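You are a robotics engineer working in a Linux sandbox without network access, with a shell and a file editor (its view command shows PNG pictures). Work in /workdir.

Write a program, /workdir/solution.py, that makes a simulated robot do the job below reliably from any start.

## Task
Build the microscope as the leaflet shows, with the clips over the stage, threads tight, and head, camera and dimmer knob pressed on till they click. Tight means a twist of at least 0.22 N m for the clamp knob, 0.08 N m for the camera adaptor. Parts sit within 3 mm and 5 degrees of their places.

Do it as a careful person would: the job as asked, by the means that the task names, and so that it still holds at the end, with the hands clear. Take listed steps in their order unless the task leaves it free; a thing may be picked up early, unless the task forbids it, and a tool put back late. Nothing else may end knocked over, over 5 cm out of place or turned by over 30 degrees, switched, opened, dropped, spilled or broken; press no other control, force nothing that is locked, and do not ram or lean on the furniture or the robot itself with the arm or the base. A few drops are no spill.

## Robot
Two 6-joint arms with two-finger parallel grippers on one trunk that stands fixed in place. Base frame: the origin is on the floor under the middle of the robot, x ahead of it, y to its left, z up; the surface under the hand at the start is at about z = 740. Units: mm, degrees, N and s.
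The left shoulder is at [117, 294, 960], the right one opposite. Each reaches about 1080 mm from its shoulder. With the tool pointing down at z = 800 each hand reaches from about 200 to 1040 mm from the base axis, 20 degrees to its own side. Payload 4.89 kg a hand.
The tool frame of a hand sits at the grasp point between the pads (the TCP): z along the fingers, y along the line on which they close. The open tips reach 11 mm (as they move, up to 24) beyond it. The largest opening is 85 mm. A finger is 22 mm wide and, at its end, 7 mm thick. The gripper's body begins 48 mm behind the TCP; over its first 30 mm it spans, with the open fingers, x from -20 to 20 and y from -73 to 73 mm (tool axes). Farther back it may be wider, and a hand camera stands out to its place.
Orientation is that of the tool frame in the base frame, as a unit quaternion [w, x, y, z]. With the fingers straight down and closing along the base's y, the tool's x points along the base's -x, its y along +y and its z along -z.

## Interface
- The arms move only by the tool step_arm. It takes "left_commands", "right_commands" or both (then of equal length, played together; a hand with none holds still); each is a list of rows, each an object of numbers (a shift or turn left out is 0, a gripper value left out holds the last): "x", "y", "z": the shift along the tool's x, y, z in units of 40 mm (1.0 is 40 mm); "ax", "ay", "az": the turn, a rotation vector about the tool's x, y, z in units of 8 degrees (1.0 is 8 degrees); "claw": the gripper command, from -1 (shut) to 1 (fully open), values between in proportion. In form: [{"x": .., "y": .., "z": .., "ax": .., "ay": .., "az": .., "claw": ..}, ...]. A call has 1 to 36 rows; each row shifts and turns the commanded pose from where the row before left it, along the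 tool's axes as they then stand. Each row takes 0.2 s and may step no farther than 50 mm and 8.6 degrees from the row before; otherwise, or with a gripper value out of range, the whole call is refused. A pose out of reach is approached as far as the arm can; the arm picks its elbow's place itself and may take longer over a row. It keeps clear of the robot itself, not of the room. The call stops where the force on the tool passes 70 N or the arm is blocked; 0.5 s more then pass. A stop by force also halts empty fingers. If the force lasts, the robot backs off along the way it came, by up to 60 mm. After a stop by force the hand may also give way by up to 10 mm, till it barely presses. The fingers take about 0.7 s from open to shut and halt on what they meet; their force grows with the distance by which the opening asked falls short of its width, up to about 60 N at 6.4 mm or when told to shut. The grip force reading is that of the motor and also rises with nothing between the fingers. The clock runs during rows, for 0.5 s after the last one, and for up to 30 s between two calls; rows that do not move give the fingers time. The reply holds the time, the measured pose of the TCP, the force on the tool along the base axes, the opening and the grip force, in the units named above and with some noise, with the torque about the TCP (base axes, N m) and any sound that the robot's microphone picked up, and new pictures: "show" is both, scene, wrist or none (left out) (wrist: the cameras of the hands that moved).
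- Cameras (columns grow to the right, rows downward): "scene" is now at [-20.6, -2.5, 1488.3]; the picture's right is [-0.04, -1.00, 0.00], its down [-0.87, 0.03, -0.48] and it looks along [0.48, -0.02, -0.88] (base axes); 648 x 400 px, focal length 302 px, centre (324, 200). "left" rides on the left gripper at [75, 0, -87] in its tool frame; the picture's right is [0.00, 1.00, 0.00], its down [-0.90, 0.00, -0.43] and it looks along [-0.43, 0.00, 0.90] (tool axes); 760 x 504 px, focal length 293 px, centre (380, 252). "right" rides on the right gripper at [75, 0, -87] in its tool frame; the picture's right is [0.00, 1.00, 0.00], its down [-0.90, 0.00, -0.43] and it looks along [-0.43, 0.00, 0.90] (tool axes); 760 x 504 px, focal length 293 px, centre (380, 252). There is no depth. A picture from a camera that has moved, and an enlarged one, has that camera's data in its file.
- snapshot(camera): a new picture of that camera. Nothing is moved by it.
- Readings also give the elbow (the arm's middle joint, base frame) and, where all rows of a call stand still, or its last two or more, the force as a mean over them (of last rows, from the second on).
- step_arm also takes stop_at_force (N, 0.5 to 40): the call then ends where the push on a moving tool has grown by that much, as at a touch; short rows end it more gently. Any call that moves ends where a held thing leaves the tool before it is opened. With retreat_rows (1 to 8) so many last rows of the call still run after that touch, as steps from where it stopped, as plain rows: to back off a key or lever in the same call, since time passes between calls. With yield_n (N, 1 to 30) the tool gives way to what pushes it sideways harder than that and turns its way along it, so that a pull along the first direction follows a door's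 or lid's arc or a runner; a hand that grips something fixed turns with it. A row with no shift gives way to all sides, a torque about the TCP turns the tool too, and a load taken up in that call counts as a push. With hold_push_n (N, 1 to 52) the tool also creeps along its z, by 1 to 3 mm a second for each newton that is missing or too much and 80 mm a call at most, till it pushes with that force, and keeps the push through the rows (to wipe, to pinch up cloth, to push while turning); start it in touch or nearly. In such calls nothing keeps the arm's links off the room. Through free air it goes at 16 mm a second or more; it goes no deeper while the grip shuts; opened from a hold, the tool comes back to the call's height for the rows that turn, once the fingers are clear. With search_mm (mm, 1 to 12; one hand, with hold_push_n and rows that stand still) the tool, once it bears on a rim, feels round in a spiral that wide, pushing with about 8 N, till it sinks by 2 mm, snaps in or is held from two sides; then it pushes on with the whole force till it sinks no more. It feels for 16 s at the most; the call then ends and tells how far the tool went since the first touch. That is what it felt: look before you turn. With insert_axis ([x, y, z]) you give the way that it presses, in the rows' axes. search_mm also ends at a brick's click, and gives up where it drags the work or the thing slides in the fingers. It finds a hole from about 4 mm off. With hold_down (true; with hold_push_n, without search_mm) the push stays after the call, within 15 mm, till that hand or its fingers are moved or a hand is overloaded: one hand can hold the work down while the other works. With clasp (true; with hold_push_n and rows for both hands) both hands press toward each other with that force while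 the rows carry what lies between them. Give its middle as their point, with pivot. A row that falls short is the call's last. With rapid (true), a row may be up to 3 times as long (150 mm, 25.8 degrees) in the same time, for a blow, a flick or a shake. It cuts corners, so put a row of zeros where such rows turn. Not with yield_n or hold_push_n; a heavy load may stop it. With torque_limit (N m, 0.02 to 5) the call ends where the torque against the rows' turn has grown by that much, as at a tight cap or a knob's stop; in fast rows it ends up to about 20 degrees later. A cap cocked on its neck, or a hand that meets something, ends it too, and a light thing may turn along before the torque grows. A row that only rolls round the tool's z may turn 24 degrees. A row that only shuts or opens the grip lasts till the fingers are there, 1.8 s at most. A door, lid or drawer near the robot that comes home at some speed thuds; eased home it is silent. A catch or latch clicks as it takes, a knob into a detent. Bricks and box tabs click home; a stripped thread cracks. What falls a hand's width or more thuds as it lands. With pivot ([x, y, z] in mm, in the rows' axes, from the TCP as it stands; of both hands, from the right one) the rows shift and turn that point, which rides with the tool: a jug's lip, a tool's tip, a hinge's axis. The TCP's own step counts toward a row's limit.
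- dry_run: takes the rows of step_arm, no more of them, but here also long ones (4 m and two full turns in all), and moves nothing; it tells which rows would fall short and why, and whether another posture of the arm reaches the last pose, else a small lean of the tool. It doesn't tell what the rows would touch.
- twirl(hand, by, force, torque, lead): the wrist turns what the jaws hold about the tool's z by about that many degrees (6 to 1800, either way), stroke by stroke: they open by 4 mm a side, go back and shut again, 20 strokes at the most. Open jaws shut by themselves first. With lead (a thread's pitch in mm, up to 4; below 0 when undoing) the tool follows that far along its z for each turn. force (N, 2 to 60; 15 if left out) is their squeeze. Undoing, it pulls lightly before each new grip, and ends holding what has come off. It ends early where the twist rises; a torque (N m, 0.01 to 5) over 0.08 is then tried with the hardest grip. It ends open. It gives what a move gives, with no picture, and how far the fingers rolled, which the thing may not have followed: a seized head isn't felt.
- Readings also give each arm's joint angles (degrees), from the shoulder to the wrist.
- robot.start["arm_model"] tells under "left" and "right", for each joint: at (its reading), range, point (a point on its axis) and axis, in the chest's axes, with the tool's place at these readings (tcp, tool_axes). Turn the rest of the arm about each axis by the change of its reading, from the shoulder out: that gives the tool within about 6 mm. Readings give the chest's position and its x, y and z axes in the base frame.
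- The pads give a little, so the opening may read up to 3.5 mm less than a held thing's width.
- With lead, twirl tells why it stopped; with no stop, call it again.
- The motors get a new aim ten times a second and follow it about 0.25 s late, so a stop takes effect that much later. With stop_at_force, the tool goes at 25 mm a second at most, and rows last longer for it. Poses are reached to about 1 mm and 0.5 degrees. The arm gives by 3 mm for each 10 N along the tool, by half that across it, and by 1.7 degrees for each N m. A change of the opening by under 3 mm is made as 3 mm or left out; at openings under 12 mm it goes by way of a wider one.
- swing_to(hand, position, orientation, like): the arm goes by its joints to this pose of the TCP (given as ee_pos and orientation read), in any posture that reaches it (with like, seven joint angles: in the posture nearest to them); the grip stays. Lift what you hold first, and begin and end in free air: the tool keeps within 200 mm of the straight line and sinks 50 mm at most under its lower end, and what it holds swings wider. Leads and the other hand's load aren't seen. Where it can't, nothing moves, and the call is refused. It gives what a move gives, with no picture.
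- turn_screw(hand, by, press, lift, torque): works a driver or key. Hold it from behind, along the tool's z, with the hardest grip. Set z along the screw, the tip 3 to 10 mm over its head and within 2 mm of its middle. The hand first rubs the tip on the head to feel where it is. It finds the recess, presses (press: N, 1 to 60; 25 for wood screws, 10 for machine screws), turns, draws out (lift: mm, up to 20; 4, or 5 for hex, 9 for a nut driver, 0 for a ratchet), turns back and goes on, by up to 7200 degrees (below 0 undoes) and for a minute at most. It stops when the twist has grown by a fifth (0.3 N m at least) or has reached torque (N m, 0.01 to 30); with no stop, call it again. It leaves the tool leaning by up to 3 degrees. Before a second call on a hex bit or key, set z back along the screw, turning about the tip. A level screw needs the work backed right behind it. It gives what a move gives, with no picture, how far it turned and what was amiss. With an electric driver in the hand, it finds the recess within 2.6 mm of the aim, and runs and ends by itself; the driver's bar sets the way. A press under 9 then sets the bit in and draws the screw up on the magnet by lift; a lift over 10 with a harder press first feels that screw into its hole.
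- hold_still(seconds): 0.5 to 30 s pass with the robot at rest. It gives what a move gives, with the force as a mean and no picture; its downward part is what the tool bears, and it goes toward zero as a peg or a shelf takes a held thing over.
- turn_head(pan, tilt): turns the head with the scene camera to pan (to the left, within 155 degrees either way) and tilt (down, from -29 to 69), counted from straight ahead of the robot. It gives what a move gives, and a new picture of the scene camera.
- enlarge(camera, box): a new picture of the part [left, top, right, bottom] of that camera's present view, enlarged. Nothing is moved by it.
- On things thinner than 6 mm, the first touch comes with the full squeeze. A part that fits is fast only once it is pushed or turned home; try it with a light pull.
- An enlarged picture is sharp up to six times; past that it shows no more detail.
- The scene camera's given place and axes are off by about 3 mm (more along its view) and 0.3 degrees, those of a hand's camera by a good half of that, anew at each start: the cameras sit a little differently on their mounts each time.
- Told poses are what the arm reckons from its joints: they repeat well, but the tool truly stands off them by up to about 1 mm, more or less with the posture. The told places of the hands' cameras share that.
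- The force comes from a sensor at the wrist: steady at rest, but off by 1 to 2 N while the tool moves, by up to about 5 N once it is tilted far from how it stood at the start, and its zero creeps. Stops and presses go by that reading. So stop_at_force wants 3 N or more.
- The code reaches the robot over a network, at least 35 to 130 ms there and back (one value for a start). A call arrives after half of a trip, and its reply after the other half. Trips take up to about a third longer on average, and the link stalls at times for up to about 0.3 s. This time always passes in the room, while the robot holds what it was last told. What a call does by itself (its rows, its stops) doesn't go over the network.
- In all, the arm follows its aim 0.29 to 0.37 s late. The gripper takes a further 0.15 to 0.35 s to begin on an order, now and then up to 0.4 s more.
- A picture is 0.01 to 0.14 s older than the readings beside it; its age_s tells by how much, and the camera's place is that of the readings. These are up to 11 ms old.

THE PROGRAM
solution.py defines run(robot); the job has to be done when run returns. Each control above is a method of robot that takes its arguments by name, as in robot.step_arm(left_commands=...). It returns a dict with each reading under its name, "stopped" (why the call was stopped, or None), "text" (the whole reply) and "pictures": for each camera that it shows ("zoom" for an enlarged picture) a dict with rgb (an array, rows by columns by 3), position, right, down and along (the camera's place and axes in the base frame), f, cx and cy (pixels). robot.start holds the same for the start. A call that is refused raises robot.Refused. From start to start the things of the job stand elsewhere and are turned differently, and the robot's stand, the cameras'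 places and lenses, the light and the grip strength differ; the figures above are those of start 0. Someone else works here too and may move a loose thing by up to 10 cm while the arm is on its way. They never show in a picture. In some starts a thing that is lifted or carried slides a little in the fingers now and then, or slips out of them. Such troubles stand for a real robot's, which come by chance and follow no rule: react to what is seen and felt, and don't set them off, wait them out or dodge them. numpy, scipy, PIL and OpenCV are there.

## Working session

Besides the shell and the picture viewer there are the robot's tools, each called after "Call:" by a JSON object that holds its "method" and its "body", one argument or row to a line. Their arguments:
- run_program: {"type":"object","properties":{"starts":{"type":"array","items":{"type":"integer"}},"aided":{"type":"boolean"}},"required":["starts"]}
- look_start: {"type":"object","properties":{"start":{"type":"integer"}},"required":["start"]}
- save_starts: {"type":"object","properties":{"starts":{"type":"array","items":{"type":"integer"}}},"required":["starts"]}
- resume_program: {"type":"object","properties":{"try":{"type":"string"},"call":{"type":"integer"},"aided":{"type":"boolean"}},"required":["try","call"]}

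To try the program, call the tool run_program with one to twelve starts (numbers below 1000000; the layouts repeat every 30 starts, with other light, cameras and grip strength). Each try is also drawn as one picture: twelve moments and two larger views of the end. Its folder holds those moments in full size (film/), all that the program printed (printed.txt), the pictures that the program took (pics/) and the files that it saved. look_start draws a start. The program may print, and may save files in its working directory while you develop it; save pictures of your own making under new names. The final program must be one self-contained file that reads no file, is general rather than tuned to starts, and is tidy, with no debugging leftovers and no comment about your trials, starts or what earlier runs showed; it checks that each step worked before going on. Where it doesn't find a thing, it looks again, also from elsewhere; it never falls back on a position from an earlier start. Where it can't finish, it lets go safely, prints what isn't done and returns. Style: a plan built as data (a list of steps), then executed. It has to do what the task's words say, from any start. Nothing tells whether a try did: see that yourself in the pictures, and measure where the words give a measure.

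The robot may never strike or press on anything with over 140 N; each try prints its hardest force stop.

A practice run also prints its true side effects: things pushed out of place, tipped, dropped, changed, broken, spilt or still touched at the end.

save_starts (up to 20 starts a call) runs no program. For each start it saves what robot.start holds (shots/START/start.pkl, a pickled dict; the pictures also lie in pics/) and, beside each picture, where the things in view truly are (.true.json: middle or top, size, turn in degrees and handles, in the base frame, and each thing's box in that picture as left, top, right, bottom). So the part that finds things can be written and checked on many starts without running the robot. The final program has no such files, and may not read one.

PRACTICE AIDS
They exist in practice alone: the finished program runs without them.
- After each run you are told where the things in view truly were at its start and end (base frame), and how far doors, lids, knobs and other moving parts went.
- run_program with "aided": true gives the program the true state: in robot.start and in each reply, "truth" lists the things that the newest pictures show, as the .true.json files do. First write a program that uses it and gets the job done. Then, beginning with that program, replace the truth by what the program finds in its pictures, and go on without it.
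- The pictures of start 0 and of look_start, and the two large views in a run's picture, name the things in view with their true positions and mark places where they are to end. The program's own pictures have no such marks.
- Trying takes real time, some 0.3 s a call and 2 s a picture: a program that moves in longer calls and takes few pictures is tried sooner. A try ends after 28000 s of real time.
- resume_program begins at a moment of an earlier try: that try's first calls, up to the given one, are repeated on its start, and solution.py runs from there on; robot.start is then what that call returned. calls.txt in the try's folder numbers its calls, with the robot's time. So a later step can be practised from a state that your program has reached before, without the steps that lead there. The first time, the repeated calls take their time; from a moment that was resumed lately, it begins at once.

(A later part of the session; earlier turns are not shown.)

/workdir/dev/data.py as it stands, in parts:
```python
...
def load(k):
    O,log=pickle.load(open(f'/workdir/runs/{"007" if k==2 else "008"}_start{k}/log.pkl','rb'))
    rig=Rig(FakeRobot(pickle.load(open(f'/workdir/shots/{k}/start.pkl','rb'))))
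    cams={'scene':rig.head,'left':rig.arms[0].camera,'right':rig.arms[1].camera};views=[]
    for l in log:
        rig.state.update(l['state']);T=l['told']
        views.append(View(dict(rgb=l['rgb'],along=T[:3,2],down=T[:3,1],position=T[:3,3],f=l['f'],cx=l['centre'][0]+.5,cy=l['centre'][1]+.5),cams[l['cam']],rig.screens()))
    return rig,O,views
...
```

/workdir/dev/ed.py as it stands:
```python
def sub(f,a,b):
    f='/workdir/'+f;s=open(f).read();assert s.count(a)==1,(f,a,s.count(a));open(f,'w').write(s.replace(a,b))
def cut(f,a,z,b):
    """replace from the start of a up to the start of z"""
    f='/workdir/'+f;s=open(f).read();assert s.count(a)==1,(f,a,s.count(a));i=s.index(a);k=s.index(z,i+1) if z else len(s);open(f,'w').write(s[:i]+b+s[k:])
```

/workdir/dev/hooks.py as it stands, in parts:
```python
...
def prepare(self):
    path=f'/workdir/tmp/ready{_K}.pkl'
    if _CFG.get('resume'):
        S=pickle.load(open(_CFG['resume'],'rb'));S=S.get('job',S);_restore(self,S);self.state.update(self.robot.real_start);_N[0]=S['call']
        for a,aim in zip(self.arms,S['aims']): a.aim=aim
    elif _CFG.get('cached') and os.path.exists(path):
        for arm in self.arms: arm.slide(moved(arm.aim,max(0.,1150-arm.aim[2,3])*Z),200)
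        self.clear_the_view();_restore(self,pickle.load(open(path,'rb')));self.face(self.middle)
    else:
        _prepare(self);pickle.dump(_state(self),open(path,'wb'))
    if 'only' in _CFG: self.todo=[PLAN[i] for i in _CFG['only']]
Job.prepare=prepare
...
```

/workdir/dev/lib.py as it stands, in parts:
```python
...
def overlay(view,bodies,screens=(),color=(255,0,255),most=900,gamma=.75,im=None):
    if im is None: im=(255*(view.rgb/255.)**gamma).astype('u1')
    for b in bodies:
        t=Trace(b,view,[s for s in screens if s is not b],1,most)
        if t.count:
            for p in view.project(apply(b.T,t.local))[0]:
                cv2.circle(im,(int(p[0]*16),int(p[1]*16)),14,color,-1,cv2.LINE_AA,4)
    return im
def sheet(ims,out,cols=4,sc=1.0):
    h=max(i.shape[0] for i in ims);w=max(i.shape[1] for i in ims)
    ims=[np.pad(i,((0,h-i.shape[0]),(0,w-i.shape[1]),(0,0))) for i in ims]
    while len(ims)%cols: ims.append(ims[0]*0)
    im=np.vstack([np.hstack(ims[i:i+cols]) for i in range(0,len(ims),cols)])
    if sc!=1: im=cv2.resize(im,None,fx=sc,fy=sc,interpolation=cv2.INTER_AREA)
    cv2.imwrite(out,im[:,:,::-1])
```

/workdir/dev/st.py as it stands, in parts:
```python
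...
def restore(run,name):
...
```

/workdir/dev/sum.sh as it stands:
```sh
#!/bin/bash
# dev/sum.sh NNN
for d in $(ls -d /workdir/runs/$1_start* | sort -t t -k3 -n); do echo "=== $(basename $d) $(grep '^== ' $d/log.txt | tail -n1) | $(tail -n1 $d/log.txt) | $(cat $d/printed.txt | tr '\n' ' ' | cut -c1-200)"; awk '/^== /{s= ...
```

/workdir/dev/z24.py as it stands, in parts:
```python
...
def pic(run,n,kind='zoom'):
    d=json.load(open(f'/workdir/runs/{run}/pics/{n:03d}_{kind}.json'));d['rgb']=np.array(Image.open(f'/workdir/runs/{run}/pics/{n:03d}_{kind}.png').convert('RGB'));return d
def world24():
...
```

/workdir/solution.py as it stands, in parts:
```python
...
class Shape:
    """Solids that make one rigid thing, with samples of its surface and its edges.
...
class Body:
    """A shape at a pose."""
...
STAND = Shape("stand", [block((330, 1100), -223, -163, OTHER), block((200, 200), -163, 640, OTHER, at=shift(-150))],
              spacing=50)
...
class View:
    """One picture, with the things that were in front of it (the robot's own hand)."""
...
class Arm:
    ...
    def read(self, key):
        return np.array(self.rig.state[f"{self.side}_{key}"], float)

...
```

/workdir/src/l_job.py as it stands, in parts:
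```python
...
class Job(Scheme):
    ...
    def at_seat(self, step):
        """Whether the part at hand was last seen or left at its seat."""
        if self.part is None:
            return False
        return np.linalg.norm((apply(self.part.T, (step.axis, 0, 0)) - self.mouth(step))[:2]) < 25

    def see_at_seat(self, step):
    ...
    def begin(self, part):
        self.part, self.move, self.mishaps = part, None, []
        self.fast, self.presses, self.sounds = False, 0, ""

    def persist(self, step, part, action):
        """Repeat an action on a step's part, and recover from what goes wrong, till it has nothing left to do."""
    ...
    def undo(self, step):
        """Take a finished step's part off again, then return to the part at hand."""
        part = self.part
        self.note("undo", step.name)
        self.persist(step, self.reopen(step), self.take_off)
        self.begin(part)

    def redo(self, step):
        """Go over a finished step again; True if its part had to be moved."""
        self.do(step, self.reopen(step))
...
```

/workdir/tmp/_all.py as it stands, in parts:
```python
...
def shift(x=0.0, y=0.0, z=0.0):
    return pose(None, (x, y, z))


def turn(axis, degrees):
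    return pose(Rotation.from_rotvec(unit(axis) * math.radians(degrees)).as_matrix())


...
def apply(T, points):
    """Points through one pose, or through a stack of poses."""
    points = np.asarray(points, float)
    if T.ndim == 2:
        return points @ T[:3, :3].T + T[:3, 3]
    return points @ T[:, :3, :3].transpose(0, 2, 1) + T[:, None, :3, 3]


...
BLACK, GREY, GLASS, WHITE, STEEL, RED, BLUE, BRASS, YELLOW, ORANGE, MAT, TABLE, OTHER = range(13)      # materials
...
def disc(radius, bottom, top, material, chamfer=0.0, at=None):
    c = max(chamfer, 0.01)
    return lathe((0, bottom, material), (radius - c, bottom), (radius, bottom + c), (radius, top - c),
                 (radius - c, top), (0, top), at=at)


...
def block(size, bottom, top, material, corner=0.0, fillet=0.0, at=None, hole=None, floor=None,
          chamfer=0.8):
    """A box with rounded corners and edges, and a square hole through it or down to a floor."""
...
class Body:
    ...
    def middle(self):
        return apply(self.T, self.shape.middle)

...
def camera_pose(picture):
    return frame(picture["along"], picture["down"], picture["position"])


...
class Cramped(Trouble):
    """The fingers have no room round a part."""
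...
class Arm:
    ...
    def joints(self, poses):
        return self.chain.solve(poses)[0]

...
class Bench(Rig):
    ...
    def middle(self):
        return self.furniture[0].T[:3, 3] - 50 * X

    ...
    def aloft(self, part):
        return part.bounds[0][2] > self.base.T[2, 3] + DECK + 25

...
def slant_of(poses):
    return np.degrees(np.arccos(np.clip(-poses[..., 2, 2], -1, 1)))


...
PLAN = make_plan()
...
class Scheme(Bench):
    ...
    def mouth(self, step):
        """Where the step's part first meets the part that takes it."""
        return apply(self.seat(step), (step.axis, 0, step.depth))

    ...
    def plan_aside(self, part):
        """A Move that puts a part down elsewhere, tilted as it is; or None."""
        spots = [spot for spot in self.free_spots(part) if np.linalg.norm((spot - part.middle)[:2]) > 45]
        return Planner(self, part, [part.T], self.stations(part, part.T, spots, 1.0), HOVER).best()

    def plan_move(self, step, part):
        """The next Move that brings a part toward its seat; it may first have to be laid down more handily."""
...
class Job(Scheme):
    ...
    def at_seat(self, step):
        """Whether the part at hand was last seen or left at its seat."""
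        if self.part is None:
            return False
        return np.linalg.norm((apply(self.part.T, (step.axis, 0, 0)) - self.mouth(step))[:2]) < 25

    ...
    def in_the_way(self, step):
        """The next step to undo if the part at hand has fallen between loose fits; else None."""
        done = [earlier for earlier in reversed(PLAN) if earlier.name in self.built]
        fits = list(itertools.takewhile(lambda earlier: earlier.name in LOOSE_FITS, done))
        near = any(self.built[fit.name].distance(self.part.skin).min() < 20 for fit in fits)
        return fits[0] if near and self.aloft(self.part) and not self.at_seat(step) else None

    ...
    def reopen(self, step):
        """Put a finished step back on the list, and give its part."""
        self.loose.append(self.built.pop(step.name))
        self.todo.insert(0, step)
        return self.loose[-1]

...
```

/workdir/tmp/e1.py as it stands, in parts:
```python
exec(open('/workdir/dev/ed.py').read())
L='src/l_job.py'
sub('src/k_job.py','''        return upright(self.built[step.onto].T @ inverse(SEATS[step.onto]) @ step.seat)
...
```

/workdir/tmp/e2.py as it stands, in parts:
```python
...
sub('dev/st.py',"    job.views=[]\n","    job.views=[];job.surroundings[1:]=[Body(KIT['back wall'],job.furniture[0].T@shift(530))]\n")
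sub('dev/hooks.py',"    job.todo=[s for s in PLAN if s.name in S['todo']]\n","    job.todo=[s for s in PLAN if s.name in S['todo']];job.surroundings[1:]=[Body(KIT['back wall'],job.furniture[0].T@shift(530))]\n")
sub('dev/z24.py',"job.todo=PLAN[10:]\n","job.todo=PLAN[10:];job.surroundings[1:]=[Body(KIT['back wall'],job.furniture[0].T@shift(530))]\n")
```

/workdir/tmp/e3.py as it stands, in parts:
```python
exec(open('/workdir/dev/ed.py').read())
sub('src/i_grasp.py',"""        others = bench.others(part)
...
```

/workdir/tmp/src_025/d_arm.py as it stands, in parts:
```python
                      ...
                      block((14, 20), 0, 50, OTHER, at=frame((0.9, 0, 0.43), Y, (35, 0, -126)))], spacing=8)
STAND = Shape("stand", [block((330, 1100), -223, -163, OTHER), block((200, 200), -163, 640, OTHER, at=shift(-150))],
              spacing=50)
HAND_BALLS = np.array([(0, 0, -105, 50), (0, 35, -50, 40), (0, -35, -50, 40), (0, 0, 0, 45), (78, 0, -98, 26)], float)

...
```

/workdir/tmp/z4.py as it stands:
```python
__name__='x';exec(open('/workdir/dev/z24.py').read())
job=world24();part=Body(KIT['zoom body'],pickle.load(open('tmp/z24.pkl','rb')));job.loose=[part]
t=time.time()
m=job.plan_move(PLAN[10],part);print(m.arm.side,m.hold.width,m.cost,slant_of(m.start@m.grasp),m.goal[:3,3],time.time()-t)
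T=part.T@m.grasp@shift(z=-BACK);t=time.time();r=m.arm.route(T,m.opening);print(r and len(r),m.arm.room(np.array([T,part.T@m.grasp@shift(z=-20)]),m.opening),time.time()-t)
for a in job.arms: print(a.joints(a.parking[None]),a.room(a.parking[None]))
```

```bash
cd /workdir && cp tmp/clean_025.py solution.py; cut -c1-250 runs/027_start24/printed.txt | head -10; ls runs/027_start24/pics; cat > tmp/w2.py <<'EOF'
__name__='x';exec(open('/workdir/dev/z24.py').read())
job=world24();ims=[]
for f in sorted(glob.glob('runs/027_start24/pics/*left.png'))[1:]:
    d=pic('027_start24',int(f.split('/')[-1][:3]),'left');v=View(d,job.arms[0].camera,[])
    ims.append(overlay(v,[Body(Shape('s',STAND.solids,spacing=8),job.surroundings[0].T)],most=3000))
sheet(ims,'tmp/a.png',2,.85)
EOF
OMP_NUM_THREADS=1 python tmp/w2.py
```

```text
left [ 339.1  299.9 1400. ] [ -2.9 -15.1   0.   61.3  46.3  90.   -2.9]
right [ 340.3 -300.7 1399.9] [ -3.1 -15.    0.   61.2  46.3  89.9  -3.1]
there is no clear way for the left hand
left [ 252. -323.  780.] [ 0.  0. -1.] [ 65.  50.  73. 123.  90. 155.] every row is in reach
left [ 252. -323.  780.] [ 0.  0. -1.] [ 65.  50.  73. 123.  90. -25.] every row is in reach
left [ 252. -323.  850.] [ 0.  0. -1.] [ 65.  45.  70. 115.  90. 155.] every row is in reach
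left [ 252. -323.  850.] [ 0.  0. -1.] [ 65.  45.  70. 115.  90. -25.] every row is in reach
left [ 200. -350.  850.] [ 0.  0. -1.] [ 70.  47.  66. 114.  90.  70.] left hand would fall short: row 1 (row 1: the arm would meet the other arm; short by 135.0 mm and 0.0 degrees; no clear posture reaches the last pose from here; it does with the t
left [ 170. -200.  900.] [ 0.  0. -1.] [ 68.  25.  96. 121.  90.  68.] left hand would fall short: row 1 (row 1: the arm would meet the other arm; short by 20.0 mm and 0.0 degrees; no clear posture reaches the last pose from here; it does with the to
right [ 252. -323.  780.] [ 0.  0. -1.] [ -12.  -15.  168.  152.   90. -102.] right hand would fall short: row 1 (row 1: the arm would meet the robot's body; short by 71.0 mm and 10.0 degrees; another posture of the arm reaches the last pose)
000_left.json
000_left.png
000_right.json
000_right.png
000_scene.json
000_scene.png
008_left.json
008_left.png
```

View /workdir/tmp/a.png

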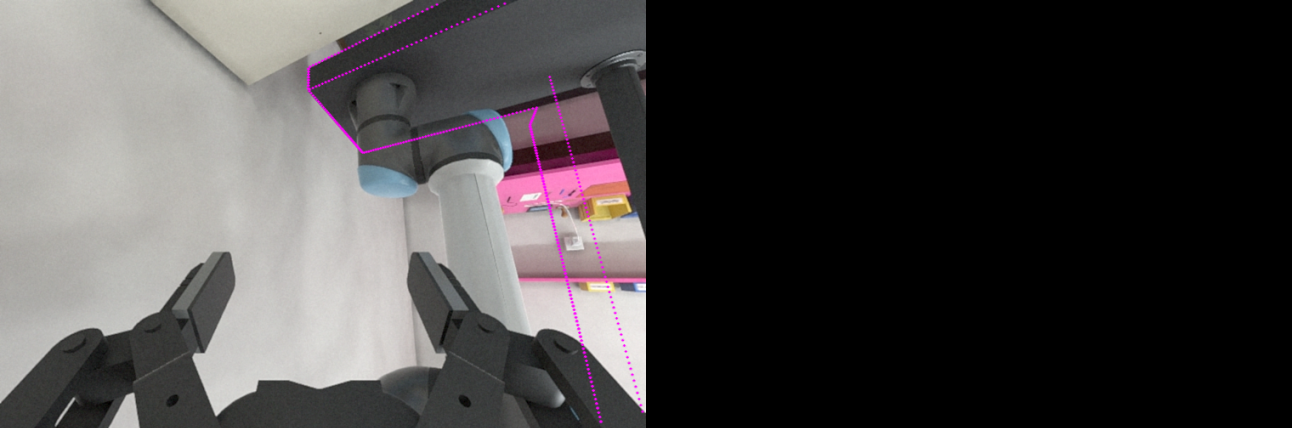

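```bash
cd /workdir && cat > tmp/w3.py <<'EOF'
__name__='x';exec(open('/workdir/dev/z24.py').read())
job=world24()
d=pic('027_start24',8,'left');v=View(d,job.arms[0].camera,[])
T=camera_pose(d)
def ray(u,w): return T[:3,:3]@np.array([(u-d['cx'])/d['f'],(w-d['cy'])/d['f'],1])
for u,w in ((724,84),(686,92),(759,66),(702,88),(745,76)):
    r=ray(u,w);print((u,w),T[:3,3]+r*(800-T[2,3])/r[2])
print(T[:3,3])
S=Shape('s',[disc(45,-163,640,OTHER,at=shift(-70))],spacing=4)
im=overlay(v,[Body(S,job.surroundings[0].T)],most=1000)
Image.fromarray(cv2.resize(im[:330,560:],None,fx=2.5,fy=2.5)).save('tmp/a.png')
import glob
for f in sorted(glob.glob('runs/025_start24/pics/*scene.json'))[:40:6]:
    j=json.load(open(f));print(np.round(j['position']),np.round(j['along'],2))
EOF
OMP_NUM_THREADS=1 python tmp/w3.py
```

```text
(724, 84) [-98.98 -10.55 800.  ]
(686, 92) [-90.38  38.96 800.  ]
(759, 66) [-75.91 -41.37 800.  ]
(702, 88) [-92.12  18.31 800.  ]
(745, 76) [-92.86 -32.6  800.  ]
[ 550.3  292.6 1198.1]
[ -19.   -0. 1490.] [ 0.5  -0.   -0.87]
[ -18.    3. 1492.] [ 0.52  0.02 -0.85]
[ -18.    3. 1492.] [ 0.52  0.02 -0.85]
[ -18.    3. 1492.] [ 0.52  0.02 -0.85]
```

View /workdir/tmp/a.png

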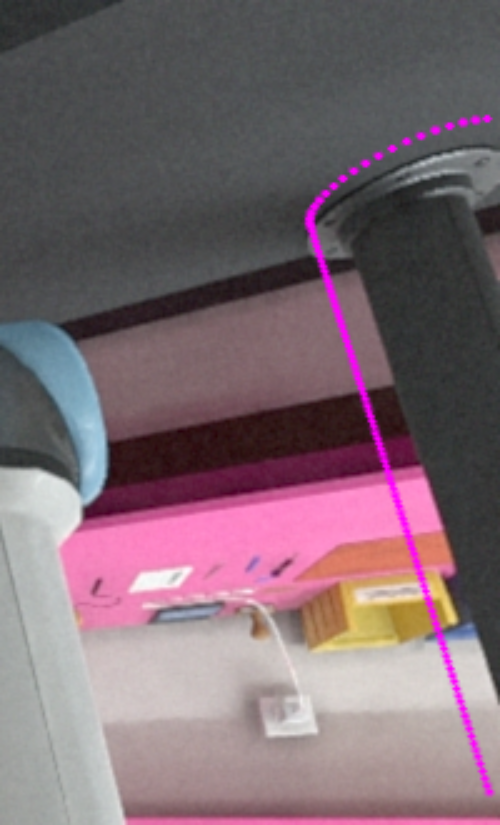

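```bash
cd /workdir && cat > tmp/e4.py <<'EOF'
exec(open('/workdir/dev/ed.py').read())
cut('src/d_arm.py','STAND = Shape','HAND_BALLS =','''STAND = Shape("stand", [block((330, 1100), -223, -163, OTHER), disc(36, -163, 440, OTHER, at=shift(-100)),
                        block((200, 200), 430, 640, OTHER, at=shift(-150))], spacing=50)
''')
EOF
python tmp/e4.py; OMP_NUM_THREADS=1 python tmp/z4.py; cat > tmp/z5.py <<'EOF'
__name__='x';exec(open('/workdir/dev/z24.py').read())
def world():
    job=restore('024_start72','s19')
    for a in job.arms:
        a.aim=a.parking;q=a.joints(a.parking[None])[0];j=a.read('joint angles');j[a.chain.moving]=q
        job.state[f'{a.side}_joint angles']=j;job.state[f'{a.side}_ee_pos']=a.parking[:3,3];job.state[f'{a.side}_orientation']=np.roll(Rotation.from_matrix(a.parking[:3,:3]).as_quat(),1)
    return job
job=world();H=job.built['head'].T;print(list(job.built),H[:3,3])
cup=job.loose[0];step=PLAN[19]
for name,T in (('upside down',H@shift(-16,0,76)@turn(X,180)),('on head',H@shift(-16,0,40.3)),('side',H@shift(-16,-9,58)@turn(X,-90))):
    job=world();cup=job.loose[0];cup.T=T;job.part=cup;print('==',name,cup.middle,job.aloft(cup),job.at_seat(step))
    while True:
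        t=time.time()
        try:
            m=job.plan_move(step,cup) if job.todo[0] is step else job.plan_aside(cup)
            if m is None: raise Cramped('none')
            print('  move',m.arm.side,m.cost,slant_of(m.start@m.grasp),m.goal[:3,3],round(time.time()-t));break
        except Cramped:
            s=job.in_the_way(step);print('  cramped',round(time.time()-t),s and s.name)
            if s is None: break
            p=job.reopen(s);m=job.plan_aside(p);print('     aside',m and (m.arm.side,round(m.cost,1),slant_of(m.start@m.grasp).round(),m.goal[:3,3].round()),round(time.time()-t))
            p.T=m.goal
EOF
OMP_NUM_THREADS=1 python tmp/z5.py
```

```text
left 40 10.391102420170347 12.19021103731083 [459.04 176.07 765.87] 5.0243613719940186
35 [13.28  5.04] 0.9140720367431641
[[ -2.88 -14.87  61.05  46.18  90.    -2.87]] [35.]
[[ -2.92 -14.89  61.09  46.2   90.    -2.92]] [35.]
['base', 'dimmer knob', 'stage plate', 'left stage clip', 'right stage clip', 'long spacer', 'ring light', 'short spacer', 'focus arm', 'column washer', 'clamp knob', 'zoom body', 'head', 'camera adaptor', 'camera', 'left eye tube', 'left eyepiece', 'right eye tube', 'right eyepiece', 'left eye cup'] [395.07 -23.73 897.15]
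== upside down [379.07 -23.69 964.15] True False
  cramped 27 left eye cup
     aside ('left', np.float64(4.9), np.float64(0.0), array([435., 201., 750.])) 28
  cramped 1 right eyepiece
     aside ('right', np.float64(3.4), np.float64(0.0), array([ 586., -279.,  750.])) 1
  cramped 1 left eyepiece
     aside ('left', np.float64(3.5), np.float64(0.0), array([495., 126., 750.])) 1
  move right 17.95087315834127 29.999999999999993 [ 706.31 -278.79  767.98] 2
== on head [379.07 -23.69 946.45] True False
  cramped 21 left eye cup
     aside ('left', np.float64(4.9), np.float64(0.0), array([435., 201., 750.])) 21
  cramped 1 right eyepiece
     aside ('right', np.float64(3.3), np.float64(0.0), array([ 586., -279.,  750.])) 1
  cramped 1 left eyepiece
     aside ('left', np.float64(3.4), np.float64(0.0), array([495., 126., 750.])) 1
  cramped 1 right eye tube
     aside ('right', np.float64(5.2), np.float64(15.0), array([ 421., -189.,  750.])) 3
  move right 12.116615017584333 15.000000000000018 [ 706.31 -278.79  749.98] 2
== side [379.07 -23.69 955.15] True True
  cramped 27 None
```

```bash
cd /workdir && for r in 021 024; do for d in runs/${r}_start*; do echo $d $(tail -n1 $d/log.txt) $(grep '^== 4 ' $d/log.txt) $(grep '^== 14 ' $d/log.txt); done; done; ls -l --time-style=full-iso runs/025_start2*/printed.txt runs/025_start2*/solution.py runs/025_start2*/pics/000_scene.png| cut -c30-
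```

```text
runs/021_start70 end real 5258 cpu 430 581 MB == 4 long spacer call 558 t 1235 real 1861 == 14 left eye tube call 874 t 2108 real 3962
runs/021_start71 end real 6419 cpu 399 515 MB == 4 long spacer call 346 t 676 real 1174 == 14 left eye tube call 723 t 1688 real 3507
runs/021_start73 end real 4512 cpu 247 516 MB == 4 long spacer call 296 t 670 real 1131 == 14 left eye tube call 610 t 1568 real 3407
runs/021_start75 end real 4745 cpu 249 514 MB == 4 long spacer call 257 t 567 real 1003 == 14 left eye tube call 634 t 1612 real 3517
runs/021_start76 end real 4632 cpu 265 526 MB == 4 long spacer call 302 t 594 real 1032 == 14 left eye tube call 711 t 1683 real 3644
runs/021_start79 end real 4289 cpu 233 518 MB == 4 long spacer call 222 t 462 real 804 == 14 left eye tube call 549 t 1398 real 3142
runs/024_start61 end real 3362 cpu 234 521 MB == 4 long spacer call 347 t 718 real 941 == 14 left eye tube call 655 t 1556 real 2672
runs/024_start62 end real 3656 cpu 230 515 MB == 4 long spacer call 316 t 648 real 945 == 14 left eye tube call 688 t 1661 real 2952
runs/024_start64 end real 4162 cpu 282 519 MB == 4 long spacer call 285 t 634 real 916 == 14 left eye tube call 658 t 1644 real 2951
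runs/024_start66 end real 3256 cpu 217 514 MB == 4 long spacer call 294 t 630 real 877 == 14 left eye tube call 614 t 1512 real 2660
runs/024_start72 end real 3448 cpu 226 519 MB == 4 long spacer call 282 t 580 real 852 == 14 left eye tube call 633 t 1508 real 2597
runs/024_start74 end real 3390 cpu 208 518 MB == 4 long spacer call 280 t 548 real 831 == 14 left eye tube call 604 t 1432 real 2644
99 1970-01-01 00:00:00.000000000 +0000 runs/025_start20/pics/000_scene.png
25 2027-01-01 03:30:04.509462915 +0000 runs/025_start20/printed.txt
49 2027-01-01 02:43:59.753865432 +0000 runs/025_start20/solution.py
39 1970-01-01 00:00:00.000000000 +0000 runs/025_start21/pics/000_scene.png
25 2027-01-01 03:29:15.029460828 +0000 runs/025_start21/printed.txt
49 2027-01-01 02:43:59.522515796 +0000 runs/025_start21/solution.py
27 1970-01-01 00:00:00.000000000 +0000 runs/025_start22/pics/000_scene.png
25 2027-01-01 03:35:00.481475398 +0000 runs/025_start22/printed.txt
49 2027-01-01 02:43:59.857242466 +0000 runs/025_start22/solution.py
93 1970-01-01 00:00:00.000000000 +0000 runs/025_start23/pics/000_scene.png
25 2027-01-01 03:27:24.209456154 +0000 runs/025_start23/printed.txt
49 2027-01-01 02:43:59.838282232 +0000 runs/025_start23/solution.py
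70 1970-01-01 00:00:00.000000000 +0000 runs/025_start24/pics/000_scene.png
73 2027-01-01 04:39:43.391908005 +0000 runs/025_start24/printed.txt
49 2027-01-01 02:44:19.108864326 +0000 runs/025_start24/solution.py
```

```bash
cd /workdir && cat > tmp/e5.py <<'EOF'
exec(open('/workdir/dev/ed.py').read())
sub('src/l_job.py',"""        return np.linalg.norm((apply(self.part.T, (step.axis, 0, 0)) - self.mouth(step))[:2]) < 25
""","""        return np.linalg.norm((apply(self.part.T, (step.axis, 0, step.shape.middle[2])) - self.mouth(step))[:2]) < 25
""")
sub('src/l_job.py',"""        self.persist(step, self.reopen(step), self.take_off)
        self.begin(part)
""","""        try:
            self.persist(step, self.reopen(step), self.take_off)
        finally:
            self.begin(part)
""")
sub('dev/hooks.py',"""    if 'only' in _CFG: self.todo=[PLAN[i] for i in _CFG['only']]""","""    if 'only' in _CFG and _K not in _CFG.get('whole',[]): self.todo=[PLAN[i] for i in _CFG['only']]""")
EOF
python tmp/e5.py; cat > tmp/cfg.json <<'EOF'
{"bail":4200,"troubles":18,"whole":[54],"only":[4,5,6,7,10,11,12,13,14,15,16,17,18,19],
"perch":{"54":[[18,[0,-34,20]]],"32":[[19,[0,34,14]]],"36":[[17,[0,34,30]]],"37":[[15,[0,34,25]],[19,[0,24,14]]],"38":[[18,[16,-22,14]]],"40":[[13,[-30,0,10]],[16,[10,-20,25]]]}}
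EOF
python dev/build.py; python dev/lint.py; python dev/build.py dev/hooks.py
```

```text
2998 lines
3156 lines
```

Call:
{"method": "run_program", "body": {
  "starts": [54,32,36,37,38,40],
  "aided": true
}}

```text
start 54: the program ran to its end; ended at 3127 s after 1354 calls; force stops 0; side effects: none; picture: runs/028_start54/film.png
truly, at the start (base frame, mm): stage plate middle [252.0, 165.0, 756.0], turned -88.0 degrees; stage clip middle [328.0, 293.0, 756.0], turned -44.0 degrees; stage clip middle [308.0, 240.0, 756.0], turned 33.0 degrees; long spacer middle [267.0, -92.0, 770.0], turned -69.0 degrees; short spacer middle [441.0, -94.0, 758.0], turned 9.0 degrees; ring light middle [467.0, 230.0, 764.0], turned -90.0 degrees; focus arm middle [458.0, 336.0, 768.0], turned -84.0 degrees; column washer middle [447.0, 145.0, 754.0], turned 115.0 degrees; zoom body middle [258.0, -324.0, 765.0], turned -81.0 degrees; eye tube middle [497.0, -202.0, 769.0], turned 108.0 degrees; eyepiece middle [335.0, -365.0, 758.0], turned 78.0 degrees; eye cup middle [265.0, 92.0, 759.0], turned 151.0 degrees; eye tube middle [340.0, -120.0, 769.0], turned -131.0 degrees; eyepiece middle [263.0, -34.0, 768.0], turned -138.0 degrees; eye cup middle [428.0, -151.0, 759.0], turned 6.0 degrees; dimmer knob middle [210.0, 8.0, 750.0], turned 85.0 degrees
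truly, at the end (base frame, mm): stage plate middle [398.0, 29.0, 774.0], turned -78.0 degrees; stage clip middle [414.0, -7.0, 776.0], turned 25.0 degrees; stage clip middle [417.0, 64.0, 776.0], turned 150.0 degrees; long spacer middle [493.0, 25.0, 792.0], turned -92.0 degrees; ring light middle [439.0, 27.0, 826.0], turned -92.0 degrees; focus arm middle [441.0, 27.0, 874.0], turned -92.0 degrees; zoom body middle [398.0, 23.0, 871.0], turned -92.0 degrees; eye tube middle [382.0, -4.0, 941.0], turned 102.0 degrees; eyepiece middle [381.0, -4.0, 963.0], turned -117.0 degrees; eye cup middle [381.0, -4.0, 982.0], turned 157.0 degrees; eye tube middle [383.0, 63.0, 941.0], turned -140.0 degrees; eyepiece middle [383.0, 63.0, 963.0], turned -146.0 degrees; eye cup middle [383.0, 63.0, 982.0], turned 8.0 degrees; dimmer knob middle [341.0, -19.0, 780.0], turned -90.0 degrees; clamp knob middle [493.0, 25.0, 910.0], turned -75.0 degrees; prism head middle [401.0, 29.0, 921.0], turned -92.0 degrees
The microscope is built.

start 32: the program ran to its end; ended at 1552 s after 711 calls; force stops 0; side effects: none; picture: runs/028_start32/film.png
truly, at the start (base frame, mm): stage plate middle [282.0, -191.0, 756.0], turned -53.0 degrees; stage clip middle [354.0, 196.0, 756.0], turned 83.0 degrees; stage clip middle [289.0, -92.0, 756.0], turned 27.0 degrees; long spacer middle [410.0, 50.0, 770.0], turned -90.0 degrees; short spacer middle [371.0, 100.0, 758.0], turned 176.0 degrees; ring light middle [516.0, 130.0, 764.0], turned -90.0 degrees; focus arm middle [528.0, 242.0, 768.0], turned -69.0 degrees; column washer middle [292.0, 60.0, 754.0], turned 60.0 degrees; zoom body middle [395.0, -224.0, 787.0], turned 0.0 degrees; eye tube middle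 [621.0, -333.0, 769.0], turned -92.0 degrees; eyepiece middle [464.0, -218.0, 768.0], turned -107.0 degrees; eye cup middle [287.0, -388.0, 759.0], turned 38.0 degrees; eye tube middle [460.0, -286.0, 769.0], turned -35.0 degrees; eyepiece middle [325.0, -283.0, 768.0], turned -112.0 degrees; eye cup middle [477.0, -379.0, 759.0], turned -9.0 degrees; dimmer knob middle [300.0, -44.0, 757.0], turned 52.0 degrees
truly, at the end (base frame, mm): stage plate middle [282.0, -191.0, 756.0], turned -53.0 degrees; stage clip middle [354.0, 196.0, 756.0], turned 83.0 degrees; stage clip middle [290.0, -92.0, 756.0], turned 27.0 degrees; long spacer middle [540.0, -75.0, 792.0], turned -90.0 degrees; short spacer middle [540.0, -75.0, 848.0], turned 180.0 degrees; ring light middle [487.0, -74.0, 825.0], turned -90.0 degrees; focus arm middle [488.0, -75.0, 873.0], turned -90.0 degrees; column washer middle [292.0, 60.0, 754.0], turned 60.0 degrees; zoom body middle [445.0, -80.0, 869.0], turned -90.0 degrees; eye tube middle [428.0, -109.0, 939.0], turned -86.0 degrees; eyepiece middle [427.0, -41.0, 962.0], turned -111.0 degrees; eye cup middle [427.0, -41.0, 980.0], turned 13.0 degrees; eye tube middle [428.0, -41.0, 939.0], turned -33.0 degrees; eyepiece middle [427.0, -109.0, 961.0], turned -98.0 degrees; eye cup middle [426.0, -109.0, 980.0], turned -4.0 degrees; dimmer knob middle [300.0, -44.0, 757.0], turned 52.0 degrees
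The microscope is built.

start 36: the program ran to its end; ended at 1234 s after 559 calls; force stops 0; side effects: none; picture: runs/028_start36/film.png
truly, at the start (base frame, mm): stage plate middle [418.0, 5.0, 756.0], turned 80.0 degrees; stage clip middle [388.0, 238.0, 755.0], turned -116.0 degrees; stage clip middle [503.0, 240.0, 754.0], turned -72.0 degrees; long spacer middle [469.0, 193.0, 770.0], turned -92.0 degrees; short spacer middle [403.0, -79.0, 758.0], turned 4.0 degrees; ring light middle [616.0, 130.0, 764.0], turned -90.0 degrees; focus arm middle [617.0, 203.0, 768.0], turned -90.0 degrees; column washer middle [542.0, 41.0, 754.0], turned -29.0 degrees; zoom body middle [485.0, -207.0, 787.0], turned -67.0 degrees; eye tube middle [667.0, -351.0, 769.0], turned -133.0 degrees; eyepiece middle [403.0, -278.0, 768.0], turned -20.0 degrees; eye cup middle [361.0, -217.0, 755.0], turned -98.0 degrees; eye tube middle [731.0, -299.0, 769.0], turned 98.0 degrees; eyepiece middle [572.0, -181.0, 768.0], turned -4.0 degrees; eye cup middle [364.0, -380.0, 755.0], turned -37.0 degrees; dimmer knob middle [359.0, -161.0, 752.0], turned 110.0 degrees
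truly, at the end (base frame, mm): stage plate middle [418.0, 5.0, 756.0], turned 80.0 degrees; stage clip middle [388.0, 238.0, 755.0], turned -116.0 degrees; stage clip middle [503.0, 241.0, 754.0], turned -72.0 degrees; long spacer middle [640.0, -75.0, 792.0], turned -90.0 degrees; short spacer middle [640.0, -75.0, 848.0], turned 0.0 degrees; ring light middle [587.0, -75.0, 825.0], turned -90.0 degrees; focus arm middle [588.0, -75.0, 873.0], turned -90.0 degrees; column washer middle [542.0, 41.0, 754.0], turned -29.0 degrees; zoom body middle [545.0, -80.0, 869.0], turned -90.0 degrees; eye tube middle [527.0, -109.0, 939.0], turned -130.0 degrees; eyepiece middle [527.0, -109.0, 961.0], turned -6.0 degrees; eye cup middle [527.0, -41.0, 981.0], turned -104.0 degrees; eye tube middle [528.0, -41.0, 939.0], turned 109.0 degrees; eyepiece middle [528.0, -41.0, 962.0], turned 13.0 degrees; eye cup middle [526.0, -109.0, 980.0], turned -40.0 degrees; dimmer knob middle [358.0, -161.0, 752.0], turned 110.0 degrees
The microscope is built.

start 37: the program ran to its end; ended at 1988 s after 993 calls; force stops 0; side effects: ms stage is still touched; picture: runs/028_start37/film.png
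truly, at the start (base frame, mm): stage plate middle [380.0, 110.0, 756.0], turned -90.0 degrees; stage clip middle [421.0, 243.0, 756.0], turned -21.0 degrees; stage clip middle [437.0, 204.0, 756.0], turned 6.0 degrees; long spacer middle [462.0, 143.0, 770.0], turned -95.0 degrees; short spacer middle [314.0, 132.0, 756.0], turned -173.0 degrees; ring light middle [566.0, 180.0, 764.0], turned -90.0 degrees; focus arm middle [551.0, 266.0, 768.0], turned 78.0 degrees; column washer middle [610.0, 100.0, 754.0], turned -90.0 degrees; zoom body middle [445.0, -171.0, 787.0], turned -90.0 degrees; eye tube middle [546.0, -302.0, 769.0], turned -82.0 degrees; eyepiece middle [420.0, -245.0, 770.0], turned -90.0 degrees; eye cup middle [360.0, -210.0, 759.0], turned -90.0 degrees; eye tube middle [520.0, -208.0, 769.0], turned 143.0 degrees; eyepiece middle [390.0, -385.0, 753.0], turned 13.0 degrees; eye cup middle [360.0, -280.0, 759.0], turned -90.0 degrees; dimmer knob middle [340.0, -132.0, 757.0], turned 117.0 degrees
truly, at the end (base frame, mm): stage plate middle [380.0, 110.0, 756.0], turned -90.0 degrees; stage clip middle [438.0, 204.0, 756.0], turned 6.0 degrees; long spacer middle [590.0, -25.0, 792.0], turned -90.0 degrees; ring light middle [537.0, -25.0, 825.0], turned -90.0 degrees; focus arm middle [538.0, -25.0, 873.0], turned -90.0 degrees; column washer middle [610.0, 100.0, 754.0], turned -90.0 degrees; zoom body middle [495.0, -30.0, 869.0], turned -90.0 degrees; eye tube middle [478.0, -59.0, 939.0], turned -41.0 degrees; eyepiece middle [478.0, 9.0, 962.0], turned -94.0 degrees; eye cup middle [478.0, 9.0, 980.0], turned -90.0 degrees; eye tube middle [478.0, 9.0, 939.0], turned 144.0 degrees; eyepiece middle [478.0, -59.0, 961.0], turned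 141.0 degrees; eye cup middle [302.0, 94.0, 757.0], turned 71.0 degrees; dimmer knob middle [340.0, -132.0, 757.0], turned 117.0 degrees; clamp knob middle [337.0, 6.0, 760.0], turned -134.0 degrees; prism head middle [497.0, -25.0, 920.0], turned -90.0 degrees

start 38: the program ran to its end; ended at 1492 s after 677 calls; force stops 0; side effects: none; picture: runs/028_start38/film.png
truly, at the start (base frame, mm): stage plate middle [240.0, 263.0, 756.0], turned -74.0 degrees; stage clip middle [247.0, 196.0, 756.0], turned 88.0 degrees; stage clip middle [238.0, 335.0, 756.0], turned -125.0 degrees; long spacer middle [332.0, 367.0, 770.0], turned 64.0 degrees; short spacer middle [331.0, 260.0, 758.0], turned -101.0 degrees; ring light middle [466.0, 330.0, 764.0], turned -90.0 degrees; focus arm middle [468.0, 459.0, 766.0], turned 156.0 degrees; column washer middle [510.0, 250.0, 754.0], turned -90.0 degrees; zoom body middle [315.0, -24.0, 787.0], turned 35.0 degrees; eye tube middle [233.0, 71.0, 769.0], turned 54.0 degrees; eyepiece middle [241.0, -77.0, 768.0], turned 12.0 degrees; eye cup middle [214.0, -4.0, 757.0], turned -57.0 degrees; eye tube middle [237.0, -130.0, 769.0], turned 11.0 degrees; eyepiece middle [403.0, -39.0, 768.0], turned -134.0 degrees; eye cup middle [237.0, -184.0, 759.0], turned -1.0 degrees; dimmer knob middle [446.0, -7.0, 757.0], turned 176.0 degrees
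truly, at the end (base frame, mm): stage plate middle [240.0, 263.0, 756.0], turned -74.0 degrees; stage clip middle [247.0, 196.0, 756.0], turned 88.0 degrees; stage clip middle [238.0, 335.0, 756.0], turned -125.0 degrees; long spacer middle [490.0, 125.0, 792.0], turned 90.0 degrees; short spacer middle [490.0, 125.0, 848.0], turned -90.0 degrees; ring light middle [437.0, 125.0, 825.0], turned -90.0 degrees; focus arm middle [438.0, 125.0, 873.0], turned -90.0 degrees; column washer middle [510.0, 250.0, 754.0], turned -90.0 degrees; zoom body middle [395.0, 119.0, 869.0], turned -90.0 degrees; eye tube middle [378.0, 159.0, 939.0], turned 59.0 degrees; eyepiece middle [378.0, 91.0, 961.0], turned 13.0 degrees; eye cup middle [377.0, 159.0, 981.0], turned -142.0 degrees; eye tube middle [379.0, 91.0, 939.0], turned 13.0 degrees; eyepiece middle [378.0, 159.0, 962.0], turned -131.0 degrees; eye cup middle [378.0, 91.0, 980.0], turned 2.0 degrees; dimmer knob middle [446.0, -7.0, 757.0], turned 176.0 degrees
The microscope is built.

start 40: the program ran to its end; ended at 2040 s after 892 calls; force stops 0; side effects: ms ocular0 on the floor; picture: runs/028_start40/film.png
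truly, at the start (base frame, mm): stage plate middle [262.0, 171.0, 756.0], turned 161.0 degrees; stage clip middle [549.0, 355.0, 756.0], turned -74.0 degrees; stage clip middle [310.0, 282.0, 756.0], turned 3.0 degrees; long spacer middle [360.0, 200.0, 770.0], turned -90.0 degrees; short spacer middle [435.0, 200.0, 758.0], turned -90.0 degrees; ring light middle [407.0, 275.0, 764.0], turned -77.0 degrees; focus arm middle [434.0, 388.0, 768.0], turned -115.0 degrees; column washer middle [520.0, 210.0, 754.0], turned 16.0 degrees; zoom body middle [341.0, -56.0, 787.0], turned -50.0 degrees; eye tube middle [442.0, -68.0, 769.0], turned 15.0 degrees; eyepiece middle [259.0, 17.0, 768.0], turned -134.0 degrees; eye cup middle [284.0, -136.0, 759.0], turned 106.0 degrees; eye tube middle [408.0, -272.0, 754.0], turned 172.0 degrees; eyepiece middle [591.0, -84.0, 768.0], turned -55.0 degrees; eye cup middle [232.0, -195.0, 759.0], turned -132.0 degrees; dimmer knob middle [200.0, -117.0, 750.0], turned -96.0 degrees
truly, at the end (base frame, mm): stage plate middle [259.0, 177.0, 756.0], turned 158.0 degrees; stage clip middle [549.0, 355.0, 756.0], turned -74.0 degrees; long spacer middle [490.0, 75.0, 792.0], turned -90.0 degrees; short spacer middle [490.0, 75.0, 848.0], turned -90.0 degrees; ring light middle [437.0, 75.0, 825.0], turned -90.0 degrees; focus arm middle [438.0, 75.0, 873.0], turned -90.0 degrees; column washer middle [520.0, 210.0, 754.0], turned 16.0 degrees; zoom body middle [395.0, 70.0, 869.0], turned -90.0 degrees; eye tube middle [377.0, 110.0, 939.0], turned 10.0 degrees; eye cup middle [284.0, -136.0, 759.0], turned 106.0 degrees; eye tube middle [378.0, 41.0, 939.0], turned 72.0 degrees; eyepiece middle [591.0, -84.0, 768.0], turned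 -55.0 degrees; eye cup middle [232.0, -195.0, 759.0], turned -132.0 degrees; dimmer knob middle [200.0, -117.0, 750.0], turned -96.0 degrees; clamp knob middle [241.0, 85.0, 760.0], turned -97.0 degrees; prism head middle [397.0, 75.0, 920.0], turned -90.0 degrees
```

```bash
cd /workdir; cp tmp/clean_025.py solution.py; W=170 bash dev/sum.sh 028
```

```text
=== 028_start32 == redo right eye cup | end real 3069 cpu 214 521 MB | The microscope is built. 
  [] stock 20 of 20 t 116 [('focus arm', 527, 242, 767, 16), ('camera adaptor', 551, -374, 763, 90), ('stage clip', 289, -90, 755, 86), ('stage clip', 341, 196, 754, 87)]
  [19] 1109s TROUBLE test
  [19] 1170s TROUBLE there is no room to take the eye cup
  [19] 1250s TROUBLE there is no room to take the right eye cup off
=== 028_start36 == redo right eye cup | end real 2401 cpu 161 535 MB | The microscope is built. 
  [] stock 20 of 20 t 155 [('camera adaptor', 744, -377, 761, 87), ('eye cup', 364, -381, 753, 24), ('eye cup', 361, -217, 754, 25), ('dimmer knob', 359, -161, 750, 34), 
  [17] 969s TROUBLE test
=== 028_start37 == redo right eyepiece | end real 3324 cpu 232 524 MB | 
  [] stock 20 of 20 t 113 [('focus arm', 550, 266, 759, 175), ('camera adaptor', 648, -290, 762, 90), ('short spacer', 313, 132, 755, 28), ('eyepiece', 390, -384, 752, 90
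  [15] 868s TROUBLE test
  [19] 1242s TROUBLE test
  [19]   # 569 step_arm | heard: thud
  [19] stock 1 of 1 t 1364 [] ['clip rack', 'tube rack', 'eyepiece rack', 'head rack', 'scrap tray']
  [redo] 1418s TROUBLE the eye cup is no longer where it was
  [redo] 1474s TROUBLE the fingers met something on their way to the eye cup
  [redo] 1502s TROUBLE the fingers met something on their way to the eye cup
  [redo] stock 1 of 1 t 1566 [('eye cup', 379, 115, 757, 19)] ['clip rack', 'tube rack', 'eyepiece rack', 'head rack', 'scrap tray']
  [redo] 1590s TROUBLE the fingers met something on their way to the eye cup
  [redo] 1612s TROUBLE the fingers met something on their way to the eye cup
  [redo] stock 1 of 1 t 1674 [] ['clip rack', 'tube rack', 'eyepiece rack', 'head rack', 'scrap tray']
  [redo] 1704s TROUBLE the eye cup is no longer where it was
  [redo] 1726s TROUBLE the fingers met something on their way to the eye cup
  [redo] 1756s TROUBLE the fingers met something on their way to the eye cup
  [redo] stock 1 of 1 t 1817 [] ['clip rack', 'tube rack', 'eyepiece rack', 'head rack', 'scrap tray']
  [redo] 1842s TROUBLE the fingers met something on their way to the eye cup
  [redo] 1878s TROUBLE the fingers met something on their way to the eye cup
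  [redo] stock 1 of 1 t 1940 [('eye cup', 381, 115, 757, 18)] ['clip rack', 'tube rack', 'eyepiece rack', 'head rack', 'scrap tray']
  [redo] 1967s TROUBLE the fingers met something on their way to the eye cup
  [redo] 1988s TROUBLE the fingers met something on their way to the eye cup
=== 028_start38 == redo right eye cup | end real 2848 cpu 202 524 MB | The microscope is built. 
  [] stock 20 of 20 t 120 [('clamp knob', 351, 448, 754, 30), ('camera adaptor', 565, -159, 762, 91), ('eye cup', 212, -4, 756, 37), ('stage clip', 245, 195, 754, 87), ('
  [18] 1038s TROUBLE test
  [18]   # 469 step_arm | heard: thud
=== 028_start40 == redo left eye tube | end real 2991 cpu 257 545 MB | 
  [] stock 20 of 20 t 125 [('focus arm', 433, 386, 758, 171), ('camera adaptor', 588, -188, 762, 89), ('eye tube', 406, -271, 753, 80), ('stage clip', 309, 281, 754, 84),
  [13] 732s TROUBLE test
  [13]   # 307 step_arm | heard: thud
  [16] 1041s TROUBLE test
  [16]   # 460 step_arm | heard: thud, thud
  [16] stock 4 of 4 t 1192 [('eyepiece', 261, 170, 761, 113)] ['clip rack', 'tube rack', 'eyepiece rack', 'head rack', 'scrap tray']
  [redo] 1262s TROUBLE the eyepiece is no longer where it was
  [redo] 1286s TROUBLE the eyepiece is no longer where it was
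  [redo] 1310s TROUBLE the eyepiece is no longer where it was
  [redo] 1340s TROUBLE the eyepiece is no longer where it was
  [redo] 1366s TROUBLE the fingers met something on their way to the eyepiece
  [redo] 1404s TROUBLE the eyepiece is no longer where it was
  [redo] 1456s TROUBLE the fingers did not close on the eyepiece as expected
  [redo] 1570s TROUBLE the fingers met something on their way to the eyepiece
  [redo] stock 4 of 4 t 1640 [('eyepiece', 258, 175, 763, 69)] ['clip rack', 'tube rack', 'eyepiece rack', 'head rack', 'scrap tray']
  [redo] 1698s TROUBLE the fingers met something on their way to the eyepiece
  [redo] 1754s TROUBLE the fingers met something on their way to the eyepiece
  [redo] stock 4 of 4 t 1824 [('eyepiece', 266, 176, 761, 63)] ['clip rack', 'tube rack', 'eyepiece rack', 'head rack', 'scrap tray']
  [redo] 1885s TROUBLE the fingers met something on their way to the eyepiece
  [redo] 1942s TROUBLE the fingers met something on their way to the eyepiece
  [redo] stock 4 of 4 t 2009 [('eyepiece', 258, 176, 761, 116)] ['clip rack', 'tube rack', 'eyepiece rack', 'head rack', 'scrap tray']
  [redo] 2040s TROUBLE the fingers met something on their way to the eyepiece
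=== 028_start54 == redo right eye cup | end real 5496 cpu 472 522 MB | The microscope is built. 
  [] stock 20 of 20 t 118 [('clamp knob', 301, 349, 755, 28), ('zoom body', 258, -322, 764, 65), ('camera adaptor', 491, -278, 762, 90), ('stage clip', 308, 240, 755, 85)
  [0] 234s TROUBLE the dimmer knob slipped out of the right hand
  [18] 2225s TROUBLE test
  [18] 2277s TROUBLE there is no room to take the eye cup
  [18] 2366s TROUBLE there is no room to take the left eye cup off
  [18] 2422s TROUBLE there is no room to take the left eye cup off
  [18] 2495s TROUBLE there is no room to take the left eye cup off
  [18] 2572s TROUBLE the eye cup slipped out of the right hand
```

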